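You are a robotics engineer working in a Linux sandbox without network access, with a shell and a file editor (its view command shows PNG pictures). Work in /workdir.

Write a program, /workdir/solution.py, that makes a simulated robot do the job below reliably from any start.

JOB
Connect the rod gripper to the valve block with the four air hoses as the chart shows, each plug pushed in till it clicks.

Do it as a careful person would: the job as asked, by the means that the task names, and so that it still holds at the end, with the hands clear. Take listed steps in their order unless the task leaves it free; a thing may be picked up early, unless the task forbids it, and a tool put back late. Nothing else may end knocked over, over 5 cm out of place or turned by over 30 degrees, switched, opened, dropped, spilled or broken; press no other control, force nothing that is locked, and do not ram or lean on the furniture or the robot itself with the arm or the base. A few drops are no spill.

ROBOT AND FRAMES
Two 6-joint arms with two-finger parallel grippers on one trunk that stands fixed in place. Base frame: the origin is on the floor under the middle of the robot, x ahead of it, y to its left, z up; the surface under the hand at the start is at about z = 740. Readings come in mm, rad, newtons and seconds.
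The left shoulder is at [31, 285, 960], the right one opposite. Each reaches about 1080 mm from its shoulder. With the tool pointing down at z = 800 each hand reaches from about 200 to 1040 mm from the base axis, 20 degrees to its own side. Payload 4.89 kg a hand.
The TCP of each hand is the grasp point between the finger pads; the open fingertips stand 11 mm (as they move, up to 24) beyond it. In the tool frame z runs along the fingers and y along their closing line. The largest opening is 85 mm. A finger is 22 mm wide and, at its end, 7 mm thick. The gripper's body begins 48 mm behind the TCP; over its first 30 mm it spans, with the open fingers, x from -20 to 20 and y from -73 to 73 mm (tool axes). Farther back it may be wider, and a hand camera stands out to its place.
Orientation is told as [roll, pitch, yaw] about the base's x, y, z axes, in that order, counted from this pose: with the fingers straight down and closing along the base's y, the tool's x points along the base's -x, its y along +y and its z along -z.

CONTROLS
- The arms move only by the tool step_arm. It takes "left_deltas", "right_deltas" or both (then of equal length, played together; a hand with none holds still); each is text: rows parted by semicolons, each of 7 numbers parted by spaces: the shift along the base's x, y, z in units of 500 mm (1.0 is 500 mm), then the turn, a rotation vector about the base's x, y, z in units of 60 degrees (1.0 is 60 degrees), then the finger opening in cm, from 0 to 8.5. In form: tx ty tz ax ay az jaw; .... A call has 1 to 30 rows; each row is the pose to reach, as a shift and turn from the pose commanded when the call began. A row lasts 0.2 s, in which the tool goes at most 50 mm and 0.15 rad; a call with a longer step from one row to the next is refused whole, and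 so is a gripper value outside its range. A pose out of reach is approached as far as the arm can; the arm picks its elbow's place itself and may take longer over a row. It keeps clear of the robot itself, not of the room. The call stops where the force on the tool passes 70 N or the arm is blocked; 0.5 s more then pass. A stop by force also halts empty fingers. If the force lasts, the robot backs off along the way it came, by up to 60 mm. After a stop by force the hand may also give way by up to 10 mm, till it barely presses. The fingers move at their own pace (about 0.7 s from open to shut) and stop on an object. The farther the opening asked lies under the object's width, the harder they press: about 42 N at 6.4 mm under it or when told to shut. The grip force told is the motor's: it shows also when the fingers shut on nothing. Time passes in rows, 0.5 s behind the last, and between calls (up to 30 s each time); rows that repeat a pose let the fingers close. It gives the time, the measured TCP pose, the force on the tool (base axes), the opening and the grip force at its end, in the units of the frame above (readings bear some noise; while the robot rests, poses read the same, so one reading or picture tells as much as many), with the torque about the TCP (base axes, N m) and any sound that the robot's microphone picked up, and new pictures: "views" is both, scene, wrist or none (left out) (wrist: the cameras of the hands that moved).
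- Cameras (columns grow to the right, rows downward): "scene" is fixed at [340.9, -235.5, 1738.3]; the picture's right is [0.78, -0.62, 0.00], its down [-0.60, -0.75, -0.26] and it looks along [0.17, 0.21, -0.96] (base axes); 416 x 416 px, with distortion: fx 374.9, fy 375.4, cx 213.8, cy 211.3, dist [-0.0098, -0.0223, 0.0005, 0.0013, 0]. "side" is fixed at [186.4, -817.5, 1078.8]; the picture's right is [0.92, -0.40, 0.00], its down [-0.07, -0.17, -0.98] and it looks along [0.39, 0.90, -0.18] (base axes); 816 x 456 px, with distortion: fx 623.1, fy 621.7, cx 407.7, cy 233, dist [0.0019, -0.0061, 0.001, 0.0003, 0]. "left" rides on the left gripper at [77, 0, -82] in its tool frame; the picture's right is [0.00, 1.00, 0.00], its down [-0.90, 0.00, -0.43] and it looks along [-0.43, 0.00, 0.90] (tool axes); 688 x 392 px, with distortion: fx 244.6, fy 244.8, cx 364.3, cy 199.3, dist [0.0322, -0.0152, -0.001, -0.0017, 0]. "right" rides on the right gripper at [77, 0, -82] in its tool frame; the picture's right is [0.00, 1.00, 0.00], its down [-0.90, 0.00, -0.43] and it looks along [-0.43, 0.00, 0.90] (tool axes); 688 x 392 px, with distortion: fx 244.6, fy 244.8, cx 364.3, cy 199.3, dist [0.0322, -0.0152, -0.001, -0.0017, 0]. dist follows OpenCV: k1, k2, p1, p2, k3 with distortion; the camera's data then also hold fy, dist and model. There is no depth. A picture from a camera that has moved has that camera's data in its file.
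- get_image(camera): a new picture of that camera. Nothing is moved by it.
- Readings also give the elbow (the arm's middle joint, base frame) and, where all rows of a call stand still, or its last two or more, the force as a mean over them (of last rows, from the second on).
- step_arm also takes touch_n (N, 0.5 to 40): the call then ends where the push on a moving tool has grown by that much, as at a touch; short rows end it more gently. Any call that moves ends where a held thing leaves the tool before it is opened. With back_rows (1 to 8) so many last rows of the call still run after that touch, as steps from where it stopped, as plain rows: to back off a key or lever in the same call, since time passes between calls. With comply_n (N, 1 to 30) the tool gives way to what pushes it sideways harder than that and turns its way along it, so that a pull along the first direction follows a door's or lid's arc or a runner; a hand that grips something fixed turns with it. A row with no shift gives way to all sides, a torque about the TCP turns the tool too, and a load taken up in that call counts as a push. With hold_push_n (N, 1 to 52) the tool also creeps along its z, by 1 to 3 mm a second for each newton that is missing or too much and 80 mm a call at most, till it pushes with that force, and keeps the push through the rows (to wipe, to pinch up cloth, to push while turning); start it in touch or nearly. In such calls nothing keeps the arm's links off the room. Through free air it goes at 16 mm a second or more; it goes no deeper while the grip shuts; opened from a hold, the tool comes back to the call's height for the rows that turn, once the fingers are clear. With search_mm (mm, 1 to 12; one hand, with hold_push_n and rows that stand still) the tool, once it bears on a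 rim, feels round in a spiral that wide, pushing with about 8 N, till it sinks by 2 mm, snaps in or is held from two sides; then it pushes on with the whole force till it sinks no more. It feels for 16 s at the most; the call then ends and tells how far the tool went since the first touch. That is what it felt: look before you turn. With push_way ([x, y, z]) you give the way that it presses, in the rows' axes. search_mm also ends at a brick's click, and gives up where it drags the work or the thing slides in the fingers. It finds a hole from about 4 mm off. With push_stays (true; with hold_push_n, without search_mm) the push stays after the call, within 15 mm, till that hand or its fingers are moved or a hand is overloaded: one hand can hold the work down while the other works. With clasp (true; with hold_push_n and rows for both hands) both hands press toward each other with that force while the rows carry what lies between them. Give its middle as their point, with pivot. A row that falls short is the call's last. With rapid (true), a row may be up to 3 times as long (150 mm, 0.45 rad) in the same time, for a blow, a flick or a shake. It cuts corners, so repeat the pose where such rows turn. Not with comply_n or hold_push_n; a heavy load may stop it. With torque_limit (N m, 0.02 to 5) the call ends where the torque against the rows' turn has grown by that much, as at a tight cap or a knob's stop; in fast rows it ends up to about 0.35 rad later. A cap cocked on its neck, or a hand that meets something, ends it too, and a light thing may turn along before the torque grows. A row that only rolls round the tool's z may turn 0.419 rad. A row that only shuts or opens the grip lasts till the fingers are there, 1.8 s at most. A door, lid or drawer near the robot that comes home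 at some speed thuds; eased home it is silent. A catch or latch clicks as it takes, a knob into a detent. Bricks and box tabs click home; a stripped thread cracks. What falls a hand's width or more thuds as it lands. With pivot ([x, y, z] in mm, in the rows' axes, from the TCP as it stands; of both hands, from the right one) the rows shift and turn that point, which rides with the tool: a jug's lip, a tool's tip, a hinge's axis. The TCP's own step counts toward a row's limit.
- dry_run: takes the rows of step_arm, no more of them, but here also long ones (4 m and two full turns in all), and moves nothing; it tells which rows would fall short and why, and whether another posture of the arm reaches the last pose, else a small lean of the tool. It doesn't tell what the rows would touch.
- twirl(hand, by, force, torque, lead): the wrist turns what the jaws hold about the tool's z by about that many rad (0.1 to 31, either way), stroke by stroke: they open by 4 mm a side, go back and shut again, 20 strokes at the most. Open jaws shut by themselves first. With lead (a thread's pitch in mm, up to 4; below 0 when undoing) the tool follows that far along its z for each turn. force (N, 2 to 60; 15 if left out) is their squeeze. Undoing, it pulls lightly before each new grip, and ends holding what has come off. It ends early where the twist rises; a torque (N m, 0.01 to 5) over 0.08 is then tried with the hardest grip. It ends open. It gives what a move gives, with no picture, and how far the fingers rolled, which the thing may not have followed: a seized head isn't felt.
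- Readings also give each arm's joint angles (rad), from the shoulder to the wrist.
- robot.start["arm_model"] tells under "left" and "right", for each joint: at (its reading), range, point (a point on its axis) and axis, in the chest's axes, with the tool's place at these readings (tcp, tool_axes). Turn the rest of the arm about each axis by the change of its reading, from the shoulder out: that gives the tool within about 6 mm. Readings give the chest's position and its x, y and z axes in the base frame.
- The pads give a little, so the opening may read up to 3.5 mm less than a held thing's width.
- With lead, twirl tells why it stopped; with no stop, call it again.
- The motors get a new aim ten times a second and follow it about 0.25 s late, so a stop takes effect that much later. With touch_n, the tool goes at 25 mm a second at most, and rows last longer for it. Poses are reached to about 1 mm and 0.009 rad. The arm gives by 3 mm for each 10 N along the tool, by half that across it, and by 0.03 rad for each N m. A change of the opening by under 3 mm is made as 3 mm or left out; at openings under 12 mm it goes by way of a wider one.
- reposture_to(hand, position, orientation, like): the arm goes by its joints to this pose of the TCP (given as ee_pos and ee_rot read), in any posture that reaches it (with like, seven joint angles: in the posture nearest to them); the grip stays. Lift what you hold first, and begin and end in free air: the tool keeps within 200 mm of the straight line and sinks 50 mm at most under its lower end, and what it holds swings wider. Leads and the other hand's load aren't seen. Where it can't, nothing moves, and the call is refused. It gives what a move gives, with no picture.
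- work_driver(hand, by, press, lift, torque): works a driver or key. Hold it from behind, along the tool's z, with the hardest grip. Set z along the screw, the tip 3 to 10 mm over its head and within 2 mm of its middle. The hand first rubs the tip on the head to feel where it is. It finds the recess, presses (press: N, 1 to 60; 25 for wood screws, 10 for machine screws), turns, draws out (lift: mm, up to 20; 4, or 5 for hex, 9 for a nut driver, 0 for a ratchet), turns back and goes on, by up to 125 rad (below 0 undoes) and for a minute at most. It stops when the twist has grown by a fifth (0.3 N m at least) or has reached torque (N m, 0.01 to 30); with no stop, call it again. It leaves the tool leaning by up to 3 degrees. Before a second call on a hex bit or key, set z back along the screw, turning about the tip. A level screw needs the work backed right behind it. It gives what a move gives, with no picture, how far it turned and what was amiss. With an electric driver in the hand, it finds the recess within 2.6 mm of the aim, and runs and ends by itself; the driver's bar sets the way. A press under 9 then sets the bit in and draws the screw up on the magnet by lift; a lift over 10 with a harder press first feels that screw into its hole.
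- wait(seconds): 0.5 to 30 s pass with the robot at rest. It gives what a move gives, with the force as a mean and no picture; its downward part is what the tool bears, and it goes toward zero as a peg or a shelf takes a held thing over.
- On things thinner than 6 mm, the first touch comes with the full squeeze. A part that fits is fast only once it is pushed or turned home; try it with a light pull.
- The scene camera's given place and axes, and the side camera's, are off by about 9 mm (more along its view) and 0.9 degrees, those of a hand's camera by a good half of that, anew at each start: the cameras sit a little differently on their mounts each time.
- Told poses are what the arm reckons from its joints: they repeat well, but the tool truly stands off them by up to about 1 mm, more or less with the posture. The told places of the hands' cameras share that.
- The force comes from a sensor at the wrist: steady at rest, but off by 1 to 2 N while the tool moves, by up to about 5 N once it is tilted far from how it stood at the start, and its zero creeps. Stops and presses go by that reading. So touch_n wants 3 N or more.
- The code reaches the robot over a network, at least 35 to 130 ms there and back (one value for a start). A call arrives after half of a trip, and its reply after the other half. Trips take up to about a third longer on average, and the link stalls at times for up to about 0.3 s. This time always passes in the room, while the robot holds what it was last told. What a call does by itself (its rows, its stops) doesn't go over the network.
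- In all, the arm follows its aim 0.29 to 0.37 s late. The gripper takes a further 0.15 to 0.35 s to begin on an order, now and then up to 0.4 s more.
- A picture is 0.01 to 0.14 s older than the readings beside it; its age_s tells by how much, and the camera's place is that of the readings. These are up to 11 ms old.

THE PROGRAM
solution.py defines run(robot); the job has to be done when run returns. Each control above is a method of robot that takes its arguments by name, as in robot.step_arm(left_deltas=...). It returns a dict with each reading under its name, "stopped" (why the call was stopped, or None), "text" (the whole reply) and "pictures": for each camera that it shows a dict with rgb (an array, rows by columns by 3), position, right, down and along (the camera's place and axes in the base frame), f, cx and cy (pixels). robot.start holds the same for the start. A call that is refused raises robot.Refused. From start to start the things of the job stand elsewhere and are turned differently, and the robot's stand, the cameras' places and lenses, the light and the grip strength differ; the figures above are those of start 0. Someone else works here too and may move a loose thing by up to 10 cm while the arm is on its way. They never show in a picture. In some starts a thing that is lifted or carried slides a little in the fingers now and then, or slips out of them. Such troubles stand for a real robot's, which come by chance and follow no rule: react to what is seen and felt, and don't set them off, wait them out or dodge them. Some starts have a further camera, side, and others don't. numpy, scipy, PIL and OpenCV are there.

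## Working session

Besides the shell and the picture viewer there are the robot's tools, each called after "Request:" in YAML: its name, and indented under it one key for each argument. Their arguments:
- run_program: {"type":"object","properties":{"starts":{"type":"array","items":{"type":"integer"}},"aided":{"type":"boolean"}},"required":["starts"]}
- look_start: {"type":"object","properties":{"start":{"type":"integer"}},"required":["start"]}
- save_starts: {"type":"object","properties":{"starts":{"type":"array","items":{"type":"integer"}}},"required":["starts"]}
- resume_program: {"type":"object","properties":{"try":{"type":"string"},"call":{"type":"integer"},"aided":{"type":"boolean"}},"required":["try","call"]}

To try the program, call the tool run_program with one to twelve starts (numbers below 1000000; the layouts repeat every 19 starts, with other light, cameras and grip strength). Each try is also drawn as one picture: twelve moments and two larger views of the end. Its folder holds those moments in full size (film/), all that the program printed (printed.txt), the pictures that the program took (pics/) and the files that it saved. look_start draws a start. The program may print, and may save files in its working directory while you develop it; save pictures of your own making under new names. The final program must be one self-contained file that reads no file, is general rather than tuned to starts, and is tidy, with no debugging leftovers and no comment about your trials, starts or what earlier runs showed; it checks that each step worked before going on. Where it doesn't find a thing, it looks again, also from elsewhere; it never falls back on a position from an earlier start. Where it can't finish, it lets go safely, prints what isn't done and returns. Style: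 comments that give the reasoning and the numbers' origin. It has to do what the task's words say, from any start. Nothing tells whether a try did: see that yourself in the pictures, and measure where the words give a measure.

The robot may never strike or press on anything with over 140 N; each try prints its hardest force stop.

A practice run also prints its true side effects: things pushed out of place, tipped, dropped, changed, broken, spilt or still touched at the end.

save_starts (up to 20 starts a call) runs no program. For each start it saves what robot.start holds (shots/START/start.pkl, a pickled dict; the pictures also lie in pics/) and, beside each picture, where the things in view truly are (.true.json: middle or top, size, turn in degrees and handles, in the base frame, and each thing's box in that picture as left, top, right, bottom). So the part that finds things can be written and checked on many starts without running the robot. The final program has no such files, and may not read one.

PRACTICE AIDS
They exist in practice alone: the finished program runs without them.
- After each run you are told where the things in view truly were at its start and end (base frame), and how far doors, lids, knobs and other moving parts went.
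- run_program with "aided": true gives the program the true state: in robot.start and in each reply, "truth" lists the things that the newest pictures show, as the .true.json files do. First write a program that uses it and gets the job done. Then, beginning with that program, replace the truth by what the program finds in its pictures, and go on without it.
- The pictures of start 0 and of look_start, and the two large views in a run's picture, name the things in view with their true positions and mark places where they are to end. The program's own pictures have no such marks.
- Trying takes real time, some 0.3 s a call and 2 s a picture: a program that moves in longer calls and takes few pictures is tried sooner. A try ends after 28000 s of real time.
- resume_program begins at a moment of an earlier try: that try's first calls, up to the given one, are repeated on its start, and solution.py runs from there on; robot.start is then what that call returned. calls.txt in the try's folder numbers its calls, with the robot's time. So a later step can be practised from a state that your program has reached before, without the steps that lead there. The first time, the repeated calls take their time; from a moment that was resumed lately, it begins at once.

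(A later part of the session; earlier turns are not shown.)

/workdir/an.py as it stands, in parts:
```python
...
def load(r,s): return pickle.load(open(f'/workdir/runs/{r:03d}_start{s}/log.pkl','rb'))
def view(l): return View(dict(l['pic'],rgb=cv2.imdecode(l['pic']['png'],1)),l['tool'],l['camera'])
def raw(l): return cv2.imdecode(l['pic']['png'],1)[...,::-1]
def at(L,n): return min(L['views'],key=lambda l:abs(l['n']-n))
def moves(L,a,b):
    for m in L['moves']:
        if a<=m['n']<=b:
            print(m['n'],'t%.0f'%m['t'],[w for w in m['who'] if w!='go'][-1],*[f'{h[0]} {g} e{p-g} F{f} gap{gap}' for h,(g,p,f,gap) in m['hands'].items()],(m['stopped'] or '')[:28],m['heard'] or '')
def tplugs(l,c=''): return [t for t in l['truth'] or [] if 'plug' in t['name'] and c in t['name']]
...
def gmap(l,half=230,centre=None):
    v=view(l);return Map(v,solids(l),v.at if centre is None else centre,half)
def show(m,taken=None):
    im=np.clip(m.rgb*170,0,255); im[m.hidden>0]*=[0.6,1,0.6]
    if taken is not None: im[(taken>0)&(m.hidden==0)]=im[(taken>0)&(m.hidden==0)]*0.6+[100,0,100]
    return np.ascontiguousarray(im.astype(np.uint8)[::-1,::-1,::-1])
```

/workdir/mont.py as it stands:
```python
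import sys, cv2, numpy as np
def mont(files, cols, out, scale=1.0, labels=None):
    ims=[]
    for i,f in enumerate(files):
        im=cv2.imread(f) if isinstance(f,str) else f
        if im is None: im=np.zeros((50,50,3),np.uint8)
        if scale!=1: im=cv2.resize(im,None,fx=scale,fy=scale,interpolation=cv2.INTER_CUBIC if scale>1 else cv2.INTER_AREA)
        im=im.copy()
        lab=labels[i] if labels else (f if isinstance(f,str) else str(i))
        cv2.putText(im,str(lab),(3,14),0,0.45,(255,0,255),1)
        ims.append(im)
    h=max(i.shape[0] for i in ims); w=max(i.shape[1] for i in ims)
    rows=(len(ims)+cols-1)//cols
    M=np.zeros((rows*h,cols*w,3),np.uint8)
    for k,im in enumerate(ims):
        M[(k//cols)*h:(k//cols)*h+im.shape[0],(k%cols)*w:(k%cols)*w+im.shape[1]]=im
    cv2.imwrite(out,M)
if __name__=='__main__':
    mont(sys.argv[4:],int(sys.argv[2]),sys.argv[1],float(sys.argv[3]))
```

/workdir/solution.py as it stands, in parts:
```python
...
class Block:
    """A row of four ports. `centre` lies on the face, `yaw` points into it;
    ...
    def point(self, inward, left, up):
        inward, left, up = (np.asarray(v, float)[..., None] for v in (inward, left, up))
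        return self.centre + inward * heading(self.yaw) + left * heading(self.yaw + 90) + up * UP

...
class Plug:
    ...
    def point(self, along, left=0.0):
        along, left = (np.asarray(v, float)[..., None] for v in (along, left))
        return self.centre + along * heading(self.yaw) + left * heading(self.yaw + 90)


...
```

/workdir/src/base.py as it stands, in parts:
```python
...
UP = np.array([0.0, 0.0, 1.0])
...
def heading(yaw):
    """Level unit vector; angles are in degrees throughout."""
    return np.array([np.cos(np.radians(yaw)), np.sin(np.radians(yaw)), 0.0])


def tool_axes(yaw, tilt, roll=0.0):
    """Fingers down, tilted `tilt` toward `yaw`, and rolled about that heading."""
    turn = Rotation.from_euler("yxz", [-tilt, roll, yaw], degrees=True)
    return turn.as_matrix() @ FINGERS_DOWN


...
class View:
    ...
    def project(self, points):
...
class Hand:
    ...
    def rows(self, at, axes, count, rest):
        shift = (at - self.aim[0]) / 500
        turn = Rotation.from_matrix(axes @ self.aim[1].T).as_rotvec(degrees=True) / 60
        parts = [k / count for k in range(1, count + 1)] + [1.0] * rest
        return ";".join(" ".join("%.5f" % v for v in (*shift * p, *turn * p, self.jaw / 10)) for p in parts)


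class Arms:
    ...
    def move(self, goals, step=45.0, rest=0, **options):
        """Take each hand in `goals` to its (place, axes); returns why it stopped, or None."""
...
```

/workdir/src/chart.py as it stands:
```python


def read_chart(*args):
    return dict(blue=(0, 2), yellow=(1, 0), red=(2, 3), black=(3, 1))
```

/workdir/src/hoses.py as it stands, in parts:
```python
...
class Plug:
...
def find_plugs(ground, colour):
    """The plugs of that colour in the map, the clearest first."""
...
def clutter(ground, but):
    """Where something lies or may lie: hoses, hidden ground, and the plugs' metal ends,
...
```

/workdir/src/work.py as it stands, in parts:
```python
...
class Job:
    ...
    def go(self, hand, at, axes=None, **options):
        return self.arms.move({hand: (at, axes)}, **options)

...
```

```bash
cd /workdir && for s in 0 1 2; do echo "start $s: grasps $(grep -c hover runs/008_start$s/notes.txt) pulls $(grep -c pull runs/008_start$s/notes.txt)"; grep -E '!!|pushed' runs/008_start$s/notes.txt | sed 's/; the commanded pose is now the measured one//; s/stopped stopped//' | cut -c1-130; done; python3 - <<'E'
from an import *
L=load(8,1);moves(L,166,172);moves(L,133,140)
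L=load(8,0);moves(L,238,250)
E
```

```text
start 0: grasps 15 pulls 16
74 pushed blue 14.42
196 pushed black 8.67
203 !! ['give_way', 'rise', 'go'] stopped None heard thud
249 pushed blue 9.94
439 pushed red 14.79
664 pushed blue 8.74
start 1: grasps 21 pulls 16
137 pushed red 10.38
138 !! ['connect', 'insert', 'go'] stopped fell short heard None
171 !! ['grasp', 'rise', 'go']  in row 2 (right hand): the held thing left the tool heard None
250 pushed blue 17.78
337 !! ['give_way', 'rise', 'go'] stopped None heard thud
586 !! ['grasp', 'rise', 'go']  in row 2 (right hand): the held thing left the tool heard None
595 pushed red 10.83
596 !! ['connect', 'insert', 'go'] stopped fell short heard None
609 pushed red 17.78
667 !! ['give_way', 'rise', 'go'] stopped None heard thud
742 pushed red 8.13
749 !! ['give_way', 'rise', 'go'] stopped None heard thud
815 !! ['grasp', 'rise', 'go']  in row 2 (right hand): the held thing left the tool heard None
846 pushed red 17.58
start 2: grasps 20 pulls 15
74 pushed red 14.70
140 pushed red 13.94
164 !! ['travel', 'give_way', 'go'] stopped fell short heard None
174 !! ['travel', 'give_way', 'go']  in row 2 (left hand): the held thing left the tool heard None
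192 pushed blue 17.72
248 !! ['travel', 'rise', 'go'] stopped fell short heard None
249 !! ['pull_free', 'travel', 'go'] stopped fell short heard None
295 !! ['grasp', 'rise', 'go']  in row 2 (right hand): the held thing left the tool heard None
352 pushed blue 18.66
392 pushed blue 4.32
407 pushed blue 7.86
717 !! ['grasp', 'rise', 'go']  in row 2 (left hand): the held thing left the tool heard None
734 pushed blue 17.32
752 pushed blue 10.86
753 !! ['connect', 'insert', 'go'] stopped fell short heard None
798 pushed yellow 11.63
799 !! ['connect', 'insert', 'go'] stopped fell short heard None
166 t232 travel r [580.4 -96.1 804.8] e[-0.3 -0.4 -0.6] F[ 0.4 -0.6 -0.1] gap25.2  
168 t233 pinch r [580.4 -96.1 781.3] e[-0.3 -0.5 -0.5] F[-0.3 -0.7 -0.2] gap25.2  
169 t236 pinch r [580.4 -96.1 767.3] e[-0.2 -0.2 -0.3] F[ 0.3 -1.  -0.1] gap25.2  
170 t238 pinch r [580.4 -96.1 767.3] e[-0.2 -0.2 -0.3] F[ 0.1 -0.9  0.1] gap14.0  
171 t239 rise r [580.4 -96.1 840. ] e[-0.6 -0.3 -0.4] F[-0.1 -0.6 -0.1] gap0.0 stopped in row 2 (right hand 
133 t180 insert r [ 642.6 -219.3  805.7] e[-10.6   1.2  -0.6] F[-0.1 -0.6  0.5] gap13.5 stopped in row 15 (right han 
134 t181 insert r [ 625.6 -219.3  808.7] e[-0.3  0.1 -0.3] F[ 0.5 -0.4 -0.2] gap13.5  
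136 t185 insert r [ 642.6 -219.3  808.7] e[-8.6  0.2 -0.8] F[-0.8 -0.6 -0.3] gap13.5 stopped in row 18 (right han 
137 t188 insert r [ 651.6 -219.3  808.7] e[-10.6   0.4  -1.4] F[-30.2   0.3   0. ] gap13.5 fell short 
138 t191 insert r [ 615.6 -219.3  805.7] e[10.7 -0.1  2.7] F[ 0.7 -0.5 -0.2] gap13.5 fell short 
139 t192 lay_down r [ 555.2 -219.4  808.4] e[-0.1 -1.  -0.2] F[ 0.8 -0.4 -0.3] gap13.5  
140 t194 lay_down r [ 555.2 -219.4  782. ] e[ 0.2 -1.  -0.4] F[ 0.4 -0.6  0.1] gap13.5  
238 t337 travel l [558.3 -10.5 804.8] e[-0.1  0.3 -1.1] F[ 1.3 -0.5  0.1] gap24.4  
240 t338 pinch l [563.9  -5.8 781.3] e[-0.1  0.7 -1. ] F[ 1.1 -0.6  0.9] gap24.4  
241 t341 pinch l [563.9  -5.8 767.3] e[-0.3  0.9 -0.6] F[0.7 0.  0.9] gap24.4  
242 t343 pinch l [563.9  -5.8 767.3] e[-0.3  0.9 -0.6] F[ 0.7 -0.3  1. ] gap13.6  
243 t344 rise l [563.9  -5.8 840. ] e[-0.6  0.8 -0.7] F[ 0.9 -0.6 -0.2] gap13.6  
244 t346 connect l [585.8 118.6 840.8] e[-0.7  0.8 -1. ] F[ 1.1 -1.3 -0.4] gap13.6  
245 t347 insert l [608.8 118.6 815.8] e[-0.3  0.5 -1.5] F[ 0.4 -1.4  0. ] gap13.6  
246 t349 insert l [625.8 118.6 805.8] e[-0.7  0.5 -1.2] F[ 0.7 -0.8  0.6] gap13.6  
248 t355 insert l [642.8 118.6 805.8] e[-2.2  0.4 -1.8] F[-2.9 -0.7 -0.7] gap13.6  
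249 t357 insert l [651.8 118.6 805.8] e[-11.1  -0.1  -1.8] F[-2.6 -0.1  0.8] gap13.6 stopped in row 6 (left hand) 
250 t360 insert l [615.8 118.6 805.8] e[1.1 0.9 0.8] F[ 1.  -1.1  0.2] gap13.6  
```

```bash
cd /workdir && python3 - <<'E'
from an import *
L=load(8,1);ims=[];labs=[]
for n in (24,35,47,64,72,151,175,187):
    l=min([l for l in L['views'] if 'look_down' in l['who']],key=lambda l:abs(l['n']-n));m=gmap(l,150)
    c='red' if n<150 else 'blue'
    p=min(find_plugs(m,c)[:2],key=lambda p:np.linalg.norm(p.centre[:2]-m.eye[:2]))
    ims.append(show(m,clutter(m,p)));labs.append(l['n'])
mont(ims,4,'v/a.png',1.5,labs)
E
```

```text
(no output)
```

View /workdir/v/a.png

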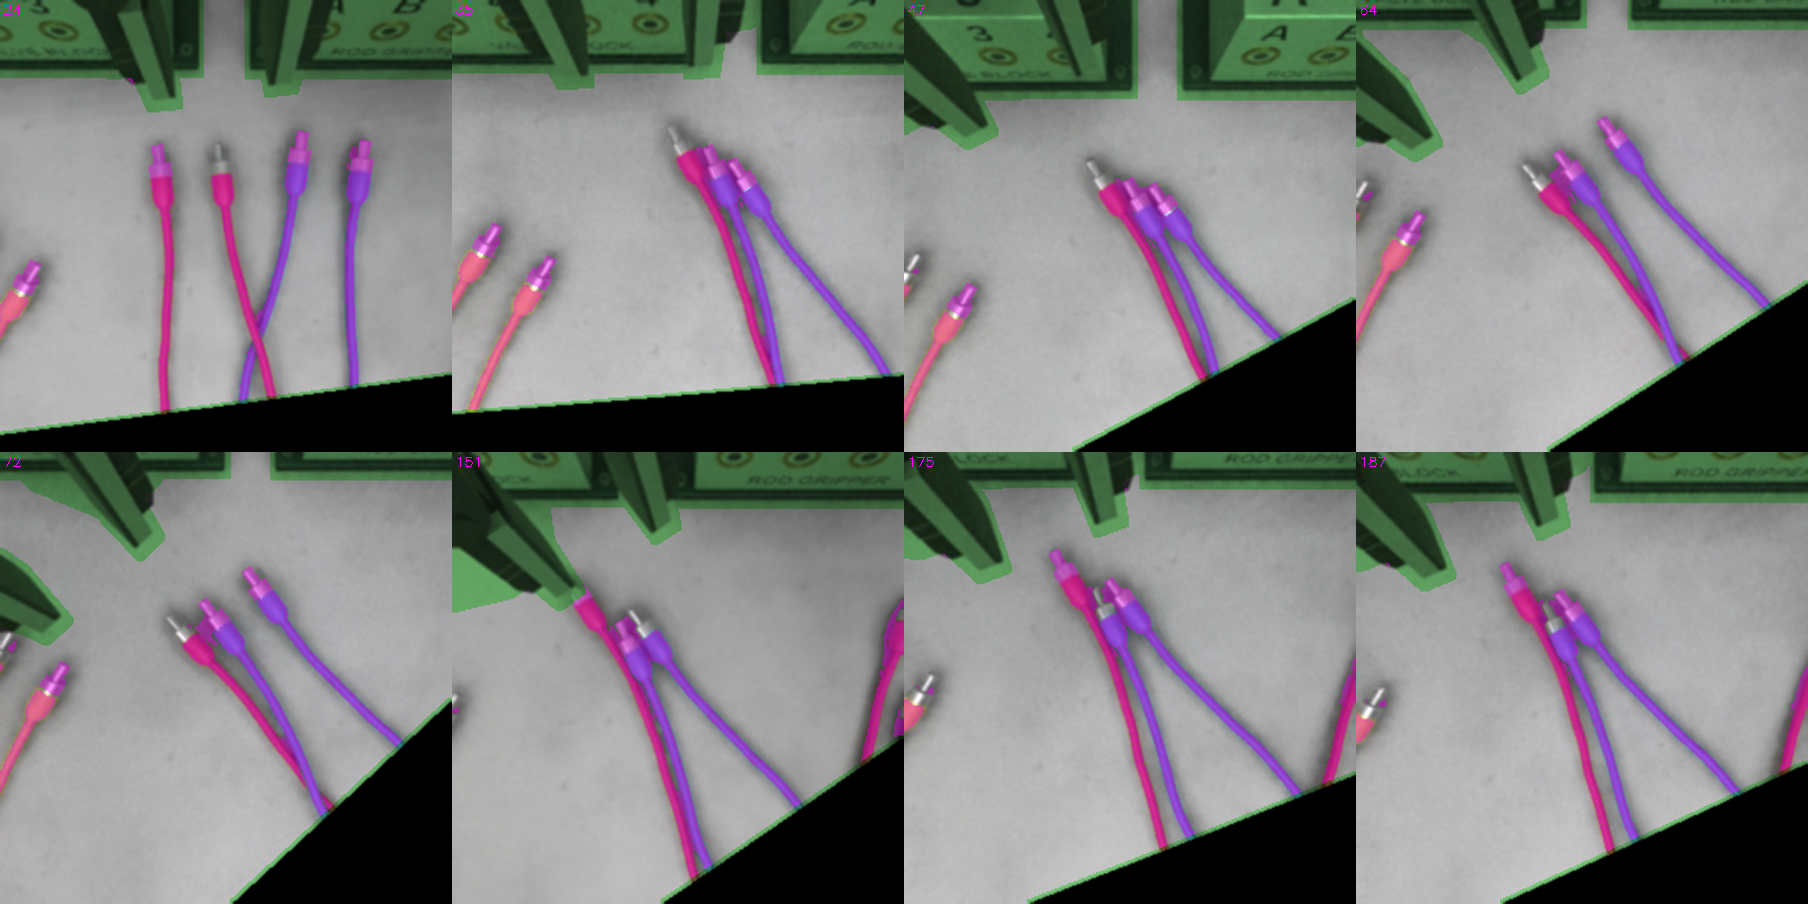

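```bash
cd /workdir && python3 - <<'E'
from an import *
L=load(8,1)
for l in L['views']:
    if 14<l['n']<48: print(l['n'],l['who'][-2:-1],[(t['name'][:3],*map(int,t['centre'])) for t in l['truth'] if t['name'][:3] in('blu','red')])
moves(L,27,34)
L=load(8,0);moves(L,192,204)
ims=[];labs=[]
for s,ns in ((0,(191,194,208,247)),(1,(167,175,587,600))):
  L=load(8,s)
  for n in ns: l=at(L,n);ims.append(raw(l)[::-1,::-1,::-1][40:340,170:480]);labs.append(f"{s} {l['n']}")
mont(ims,4,'v/a.png',1.4,labs)
E
```

```text
15 ['find_the_blocks'] [('blu', 461, -104, 745), ('blu', 597, -100, 747), ('blu', 591, -141, 747), ('red', 455, -43, 745), ('red', 588, -8, 747), ('red', 589, -48, 747)]
19 ['overview'] [('blu', 461, -104, 745), ('blu', 597, -100, 747), ('blu', 591, -141, 747), ('red', 455, -43, 745), ('red', 588, -8, 747), ('red', 589, -48, 747)]
20 ['overview'] [('blu', 461, -104, 745), ('blu', 597, -100, 747), ('blu', 591, -141, 747), ('red', 455, -43, 745), ('red', 588, -8, 747), ('red', 589, -48, 747)]
24 ['look_down'] [('blu', 461, -104, 745), ('blu', 597, -100, 747), ('blu', 591, -141, 747), ('red', 455, -43, 745), ('red', 588, -8, 747), ('red', 589, -48, 747)]
27 ['grasp'] [('blu', 461, -104, 745), ('blu', 597, -100, 747), ('blu', 591, -141, 747), ('red', 455, -43, 745), ('red', 588, -8, 747), ('red', 589, -48, 747)]
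35 ['look_down'] [('blu', 462, -105, 745), ('blu', 585, -38, 747), ('blu', 577, -57, 747), ('red', 469, -130, 766), ('red', 600, -15, 747), ('red', 588, -218, 820)]
47 ['look_down'] [('blu', 466, -117, 745), ('blu', 581, -39, 747), ('blu', 579, -58, 747), ('red', 472, -152, 766), ('red', 595, -15, 747), ('red', 589, -263, 820)]
28 t30 pinch r [576.1 -49.2 781.3] e[-0.  -0.1 -0.4] F[ 0.5 -0.5  0.5] gap25.2  
29 t32 pinch r [576.1 -49.2 767.3] e[-0.1  0.2 -0.2] F[ 0.1 -0.7  0.7] gap25.2  
30 t34 pinch r [576.1 -49.2 767.3] e[-0.1  0.3 -0.1] F[ 0.5 -0.4  0.8] gap13.5  
31 t36 rise r [576.1 -49.2 840. ] e[-0.3  0.2  0.1] F[ 0.6 -0.8 -0.5] gap13.5  
33 t38 give_way r [ 575.2 -218.   840. ] e[-0.2 -0.4 -0.3] F[ 0.5 -0.4 -0.1] gap13.5  
34 t40 travel l [610.    2.  911.6] e[-0.5  0.2 -0.7] F[ 0.1 -1.2 -0.3] gap28.3  
192 t268 insert l [642.8   4.6 805.8] e[-9.   0.1  0. ] F[ 0.5 -1.2 -0.5] gap13.6 stopped in row 18 (left hand 
193 t270 insert l [625.8   4.6 808.8] e[-0.5 -0.4 -0.6] F[ 1.1 -1.  -0.1] gap13.6  
195 t274 insert l [642.8   4.6 808.8] e[-8.3 -0.1  0.4] F[ 0.  -0.4  1. ] gap13.6 stopped in row 18 (left hand 
196 t276 insert l [651.8   4.6 808.8] e[-12.3   0.1  -0.7] F[ 0.3 -0.9 -0.5] gap13.6 stopped in row 10 (left hand 
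197 t278 insert l [615.8   4.6 805.8] e[0.3 0.1 0.1] F[ 1.  -0.9  0.3] gap13.6  
198 t280 lay_down l [555.1   4.6 805.8] e[0.  0.  0.1] F[ 1.4 -0.6  0.1] gap13.6  
199 t281 lay_down l [555.1   4.6 782. ] e[0.6 0.3 1.2] F[ 1.  -1.   2.2] gap13.6  
200 t283 lay_down l [555.1   4.6 768. ] e[ 0.  -0.5 14.5] F[ 0.7 -0.6  3. ] gap13.6 stopped in row 4 (left hand) 
201 t284 let_go l [555.1   4.1 782.5] e[-0.1  0.1 -0.5] F[ 0.7 -0.9  2.2] gap24.8  
202 t286 let_go l [555.1   4.1 822.5] e[-0.2  0.4 -1. ] F[ 1.1 -1.  -0.1] gap24.8  
203 t287 rise l [555.1   4.1 930. ] e[-0.5  0.3 -0.7] F[ 1.4 -0.8  0.2] gap24.8  thud
204 t289 give_way l [555.1 156.5 960. ] e[-0.3  0.8 -1.2] F[ 1.  -0.6 -0.1] gap24.8  
```

View /workdir/v/a.png

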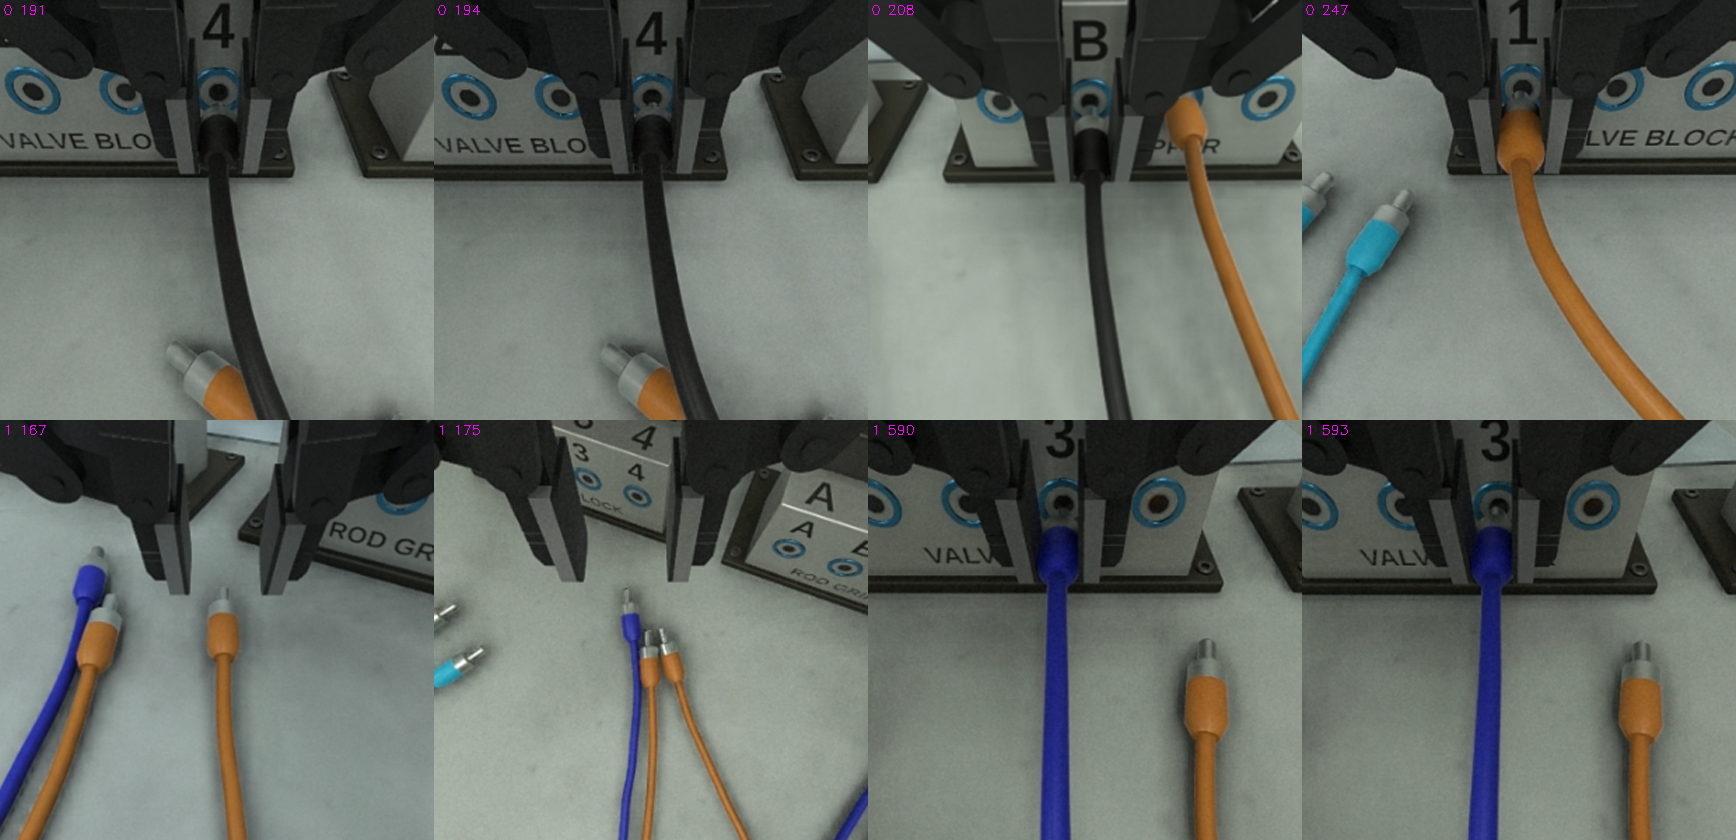

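```bash
cd /workdir && for s in 0 1 2; do stat -c '%y %n' runs/008_start$s/log.pkl runs/008_start$s/solution.py runs/008_start$s/pics/000_left.png $(ls runs/008_start$s/pics/*.png | sed -n '30p;90p') | cut -c12-19,36-; done; ls runs/008_start2/film; python3 - <<'E'
from an import *
L=load(8,2);ims=[];labs=[]
for l in L['views']:
    if 'overview' in l['who'] and l['cam']=='right' and l['n']<420:
        B=Block(*l['blocks'][1]);m=gmap(l,300,B.point(-150,100,0));ims.append(show(m)[90:540]);labs.append(l['n'])
mont(ims[:6],3,'v/a.png',1,labs)
E
```

```text
18:11:13 runs/008_start0/log.pkl
17:15:41 runs/008_start0/solution.py
00:00:00 runs/008_start0/pics/000_left.png
00:00:00 runs/008_start0/pics/105_right.png
00:00:00 runs/008_start0/pics/545_left.png
18:14:44 runs/008_start1/log.pkl
17:15:41 runs/008_start1/solution.py
00:00:00 runs/008_start1/pics/000_left.png
00:00:00 runs/008_start1/pics/133_left.png
00:00:00 runs/008_start1/pics/530_left.png
18:14:46 runs/008_start2/log.pkl
17:15:42 runs/008_start2/solution.py
00:00:00 runs/008_start2/pics/000_left.png
00:00:00 runs/008_start2/pics/106_left.png
00:00:00 runs/008_start2/pics/510_right.png
00_0s.png
01_37s.png
02_88s.png
03_132s.png
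04_192s.png
05_298s.png
06_412s.png
07_634s.png
08_742s.png
09_870s.png
10_1072s.png
11_1245s.png
```

View /workdir/v/a.png

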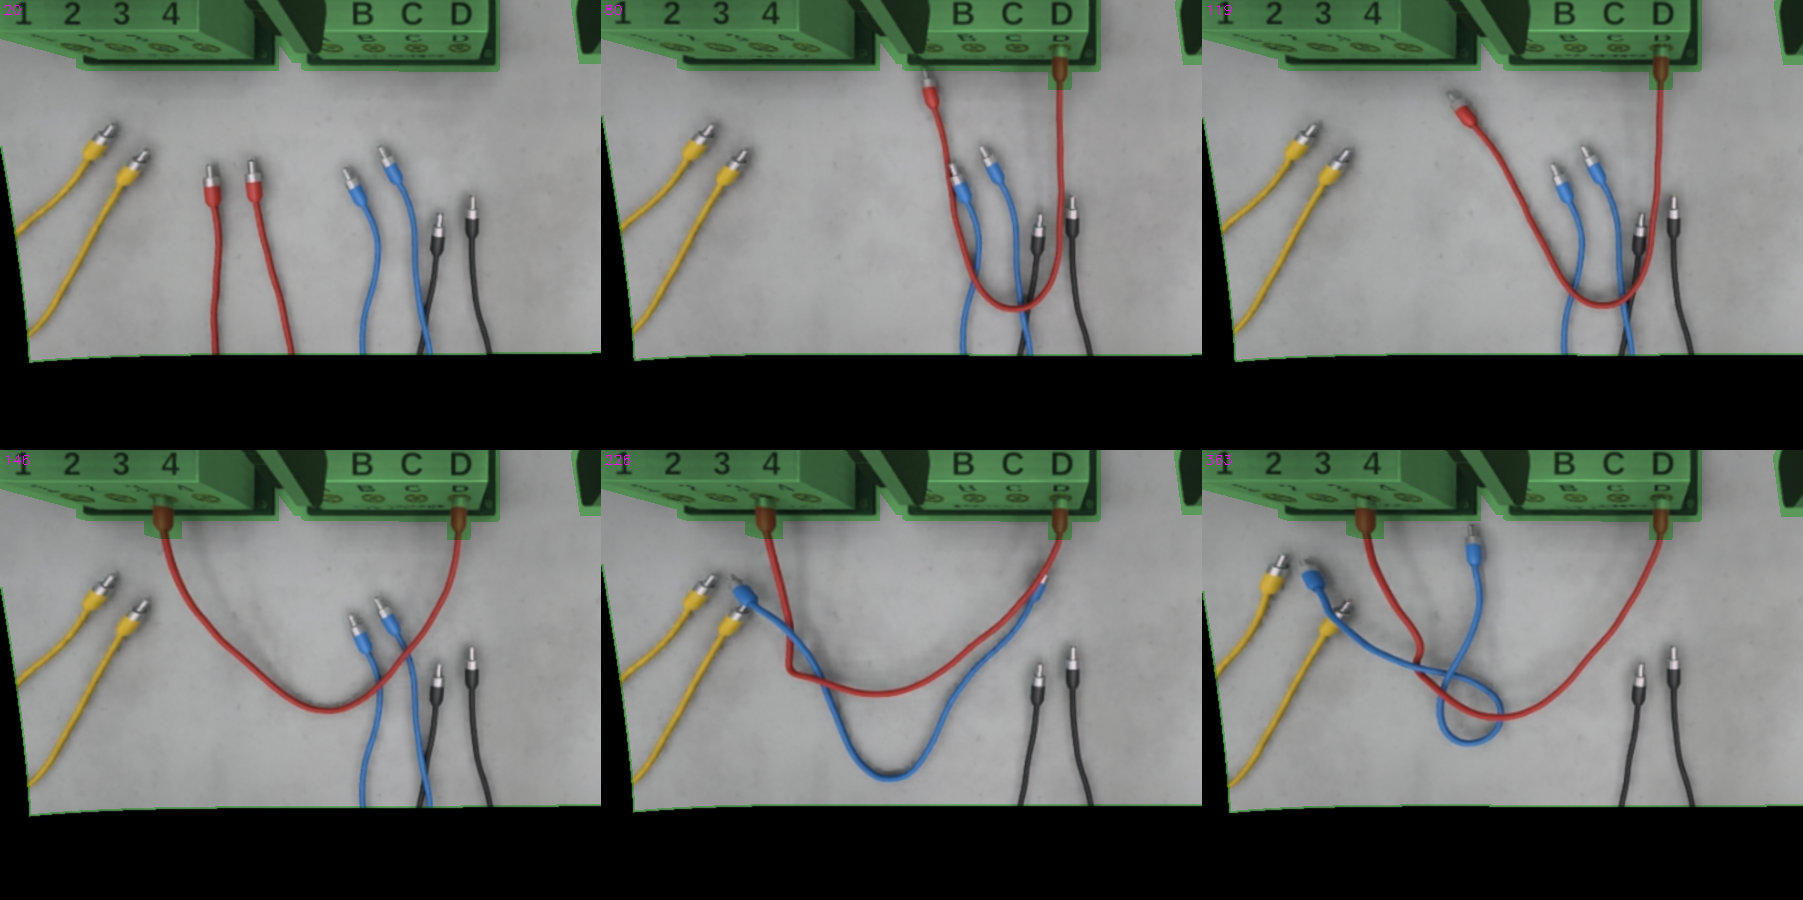

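```bash
cd /workdir
cat src/base.py src/calib.py src/chart.py src/hoses.py src/shapes.py src/work.py > solution.py && cat >> solution.py <<'E'
def run(robot):
    J=Job(robot);A=J.arms;L,R=A.hands
    np.set_printoptions(precision=1,suppress=True)
    def T(h,c):
        tr=robot.get_image(camera='scene')['truth']+robot.get_image(camera=h.name)['truth']
        P={tuple(t['centre']):t for t in tr if t['name']==c+' hose plug'}
        return sorted([Plug(t['centre'],(t['yaw']+180)%180-90) for t in P.values()],key=lambda p:-p.centre[1])
    def f(P): return [(*p.centre.astype(int).tolist(),int(p.yaw)) for p in P]
    def drag(h,c,k,along,yaw,shift,push,top=7):
        P=T(h,c);p=P[k];h.jaw=0
        at=p.point(along);at[2]=747+top+24.3
        ax=tool_axes(p.yaw+yaw,0)
        J.go(h,at+25*UP,ax,rest=2);J.go(h,at+4*UP,ax);s=J.go(h,at-4*UP,ax,step=1,touch_n=3);z=h.at[2]
        d=shift[0]*heading(p.yaw)+shift[1]*heading(p.yaw+90)
        s2=J.go(h,h.aim[0]+d,step=3,hold_push_n=push);F=h.force;z2=h.at[2];h.aim=(h.at,h.axes)
        J.go(h,h.at+40*UP)
        Q=T(h,c);print(c,k,'along',along,'yaw',yaw,'shift',shift,'push',push,'z',z,z2,'F',F,s2,f(P),'->',f(Q),'moved',np.round([(Q[k].centre-p.centre)@heading(p.yaw+a) for a in(0,90)]))
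    A.move({L:([560,200,900],None),R:([520,-200,900],None)})
    drag(R,'black',1,-6,0,(0,-25),2)
    drag(R,'black',0,-6,90,(0,25),2)
    drag(R,'black',0,-6,0,(30,0),2)
    drag(R,'black',1,-6,0,(-30,0),5)
    drag(R,'black',1,-50,0,(-30,0),3,top=-1)
    J.go(R,[520,-300,900],tool_axes(0,15));J.go(L,[560,200,900])
    drag(L,'yellow',0,-6,0,(0,25),5)
    drag(L,'yellow',1,-6,90,(0,-25),1)
    L.jaw=R.jaw=14
    A.move({L:([500,100,860],tool_axes(0,15)),R:([500,-120,860],tool_axes(0,15))},rest=2)
    for y in(-70,-50,-30,-10,10):
        r=robot.dry_run(right_deltas=R.rows(np.array([500,y,820]),tool_axes(0,15),1,0))['text']
        print(100-y,r[:150])
        if 'every' in r: print(J.go(R,[500,y,820],step=10,rest=1),R.at,R.force)
E
```

```text
(no output)
```

Request:
run_program:
  starts: [0]
  aided: true

```text
start 0: the program ran to its end; ended at 79 s after 77 calls; force stops 0; side effects: none; picture: runs/009_start0/film.png
truly, at the start (base frame, mm): blue air hose middle [420.0, -87.0, 745.0]; blue hose plug middle [552.0, -45.0, 747.0], turned -82.0 degrees; blue hose plug middle [553.0, -92.0, 747.0], turned -81.0 degrees; yellow air hose middle [499.0, 233.0, 743.0]; yellow hose plug middle [634.0, 217.0, 747.0], turned -106.0 degrees; yellow hose plug middle [623.0, 176.0, 747.0], turned -106.0 degrees; red air hose middle [435.0, 65.0, 743.0]; red hose plug middle [569.0, 40.0, 747.0], turned -109.0 degrees; red hose plug middle [555.0, 0.0, 747.0], turned -109.0 degrees; black air hose middle [455.0, -151.0, 745.0]; black hose plug middle [582.0, -194.0, 747.0], turned -117.0 degrees; black hose plug middle [573.0, -210.0, 747.0], turned -109.0 degrees; hose chart middle [896.0, -37.0, 928.0], turned -87.0 degrees
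truly, at the end (base frame, mm): blue air hose middle [421.0, -87.0, 745.0]; blue hose plug middle [552.0, -44.0, 747.0], turned -82.0 degrees; blue hose plug middle [555.0, -93.0, 747.0], turned -83.0 degrees; yellow air hose middle [499.0, 233.0, 743.0]; yellow hose plug middle [634.0, 217.0, 747.0], turned -106.0 degrees; yellow hose plug middle [623.0, 175.0, 747.0], turned -106.0 degrees; red air hose middle [435.0, 65.0, 743.0]; red hose plug middle [569.0, 40.0, 747.0], turned -109.0 degrees; red hose plug middle [555.0, 0.0, 747.0], turned -109.0 degrees; black air hose middle [452.0, -157.0, 745.0]; black hose plug middle [575.0, -204.0, 747.0], turned -124.0 degrees; black hose plug middle [562.0, -237.0, 747.0], turned -116.0 degrees; hose chart middle [896.0, -37.0, 928.0], turned -87.0 degrees
black 1 along -6 yaw 0 shift (0, -25) push 2 z 777.3 774.7 F [-0.1  0.8  0.3] None [(582, -194, 747, -27), (573, -210, 747, -19)] -> [(585, -187, 747, -23), (582, -193, 747, -26), (572, -216, 747, -21)] moved [ 3. 19.]
black 0 along -6 yaw 90 shift (0, 25) push 2 z 777.5 774.5 F [-0.2  0.  -0.3] None [(590, -178, 747, -18), (589, -180, 747, -20), (572, -216, 747, -21)] -> [(589, -181, 747, -20), (588, -181, 747, -20), (564, -235, 747, -25)] moved [-0. -3.]
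black 0 along -6 yaw 0 shift (30, 0) push 2 z 776.8 775.6 F [-0.8  0.2  0.6] None [(588, -182, 747, -21), (588, -183, 747, -21), (564, -235, 747, -25)] -> [(585, -189, 747, -26), (564, -235, 747, -25)] moved [-0. -8.]
black 1 along -6 yaw 0 shift (-30, 0) push 5 z 777.5 774.5 F [0.  0.2 0. ] None [(585, -189, 747, -26), (564, -235, 747, -25)] -> [(597, -161, 747, -10), (597, -162, 747, -10), (562, -236, 747, -26)] moved [-1. 80.]
black 1 along -50 yaw 0 shift (-30, 0) push 3 z 766.8 763.9 F [ 2.2 -0.4  2.5] None [(597, -163, 747, -11), (596, -165, 747, -12), (562, -236, 747, -26)] -> [(570, -211, 747, -37), (562, -236, 747, -26)] moved [-18. -77.]
yellow 0 along -6 yaw 0 shift (0, 25) push 5 z 777.7 769.6 F [ 0.  -0.3 -0.1] fell short [(634, 217, 747, -16), (623, 176, 747, -16)] -> [(634, 217, 747, -16), (623, 176, 747, -16)] moved [0. 0.]
yellow 1 along -6 yaw 90 shift (0, -25) push 1 z 777.7 776.6 F [-0.1  0.3  0.2] None [(634, 217, 747, -16), (623, 176, 747, -16)] -> [(634, 217, 747, -16), (623, 175, 747, -16)] moved [ 0. -1.]
170 every row is in reach
None [499.6 -69.4 818.4] [-0.9  0.1  0.5]
150 every row is in reach
None [499.5 -49.2 819.1] [ 0.3  0.  -0.3]
130 every row is in reach
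None [499.6 -30.  818.7] [-0.2 -0.6 -0.2]
110 every row is in reach
None [499.2  -9.7 818.9] [ 0.1  0.2 -0.1]
90 every row is in reach
None [500.2   4.3 817. ] [  0.7 -22.7  -2.5]
```

```bash
cd /workdir
cat > inh.py <<'E'
from an import *
def held(runs):
  out=[]
  for r,s in runs:
    L=load(r,s);k=0
    for l in L['views']:
      if l['holding'] and 11<l['gap']<16 and 'insert' in l['who']:
        g=l['tool'][0]+20.5*l['tool'][1][:,2];fw=-l['tool'][1][:,0];yaw=np.degrees(np.arctan2(fw[1],fw[0]))
        nom=g+8*heading(yaw);t=min(tplugs(l),key=lambda t:np.linalg.norm(nom-t['centre']));d=t['centre']-nom
        if np.linalg.norm(d)<25: out.append(dict(r=r,s=s,l=l,first=l['n']-k>8,nom=nom,yaw=yaw,colour=t['name'].split()[0],d=np.array([d@heading(yaw),d[2]]),tilt=t['tilt']-90))
        k=l['n']
  return out
if __name__=='__main__':
  H=[h for h in held([(8,0),(8,1),(8,2)]) if h['first']]
  print(len(H),' | '.join(f"{h['s']} {h['l']['n']} {h['d']} {h['tilt']}" for h in H if np.abs(h['d']).max()>1.6 or abs(h['tilt'])>3))
  ims=[];labs=[]
  H.sort(key=lambda h:-(np.abs(h['d']).max()+abs(h['tilt'])/3))
  for h in H[:12]+[h for h in H[12:] if h['colour']=='black'][:4]+H[-4:]:
    v=view(h['l']);c=v.project(h['nom']).round().astype(int)
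    ims.append(np.clip(v.rgb[c[1]-55:c[1]+35,c[0]-30:c[0]+30,::-1]*200,0,255).astype(np.uint8));labs.append(f"{h['d']} {h['tilt']}")
  mont(ims,10,'v/a.png',3,labs)
E
python3 inh.py
```

```text
47 0 69 [-0.9 -0.3] -4 | 0 191 [-1.8  1.3] -12 | 0 208 [ 2.4 -1.4] 0 | 0 247 [-9.3  8.2] -6 | 0 513 [ 1.1 -1.9] 0 | 1 132 [-0.  -0.5] -4 | 1 590 [-1.5 -0.6] -4 | 1 647 [-2.   0.9] -4 | 1 737 [-0.5 -0.6] -4 | 1 819 [-1.6  0.5] -3 | 1 890 [-1.8 -0.5] -4 | 2 390 [-3.4  0.5] -16 | 2 402 [-0.3  0.8] -10 | 2 519 [ 1.4 -0.7] -6 | 2 542 [0.6 0.1] -5 | 2 665 [1.7 0. ] 0 | 2 744 [-0.9  1.6] 7 | 2 793 [-1.8 -0.2] 0
```

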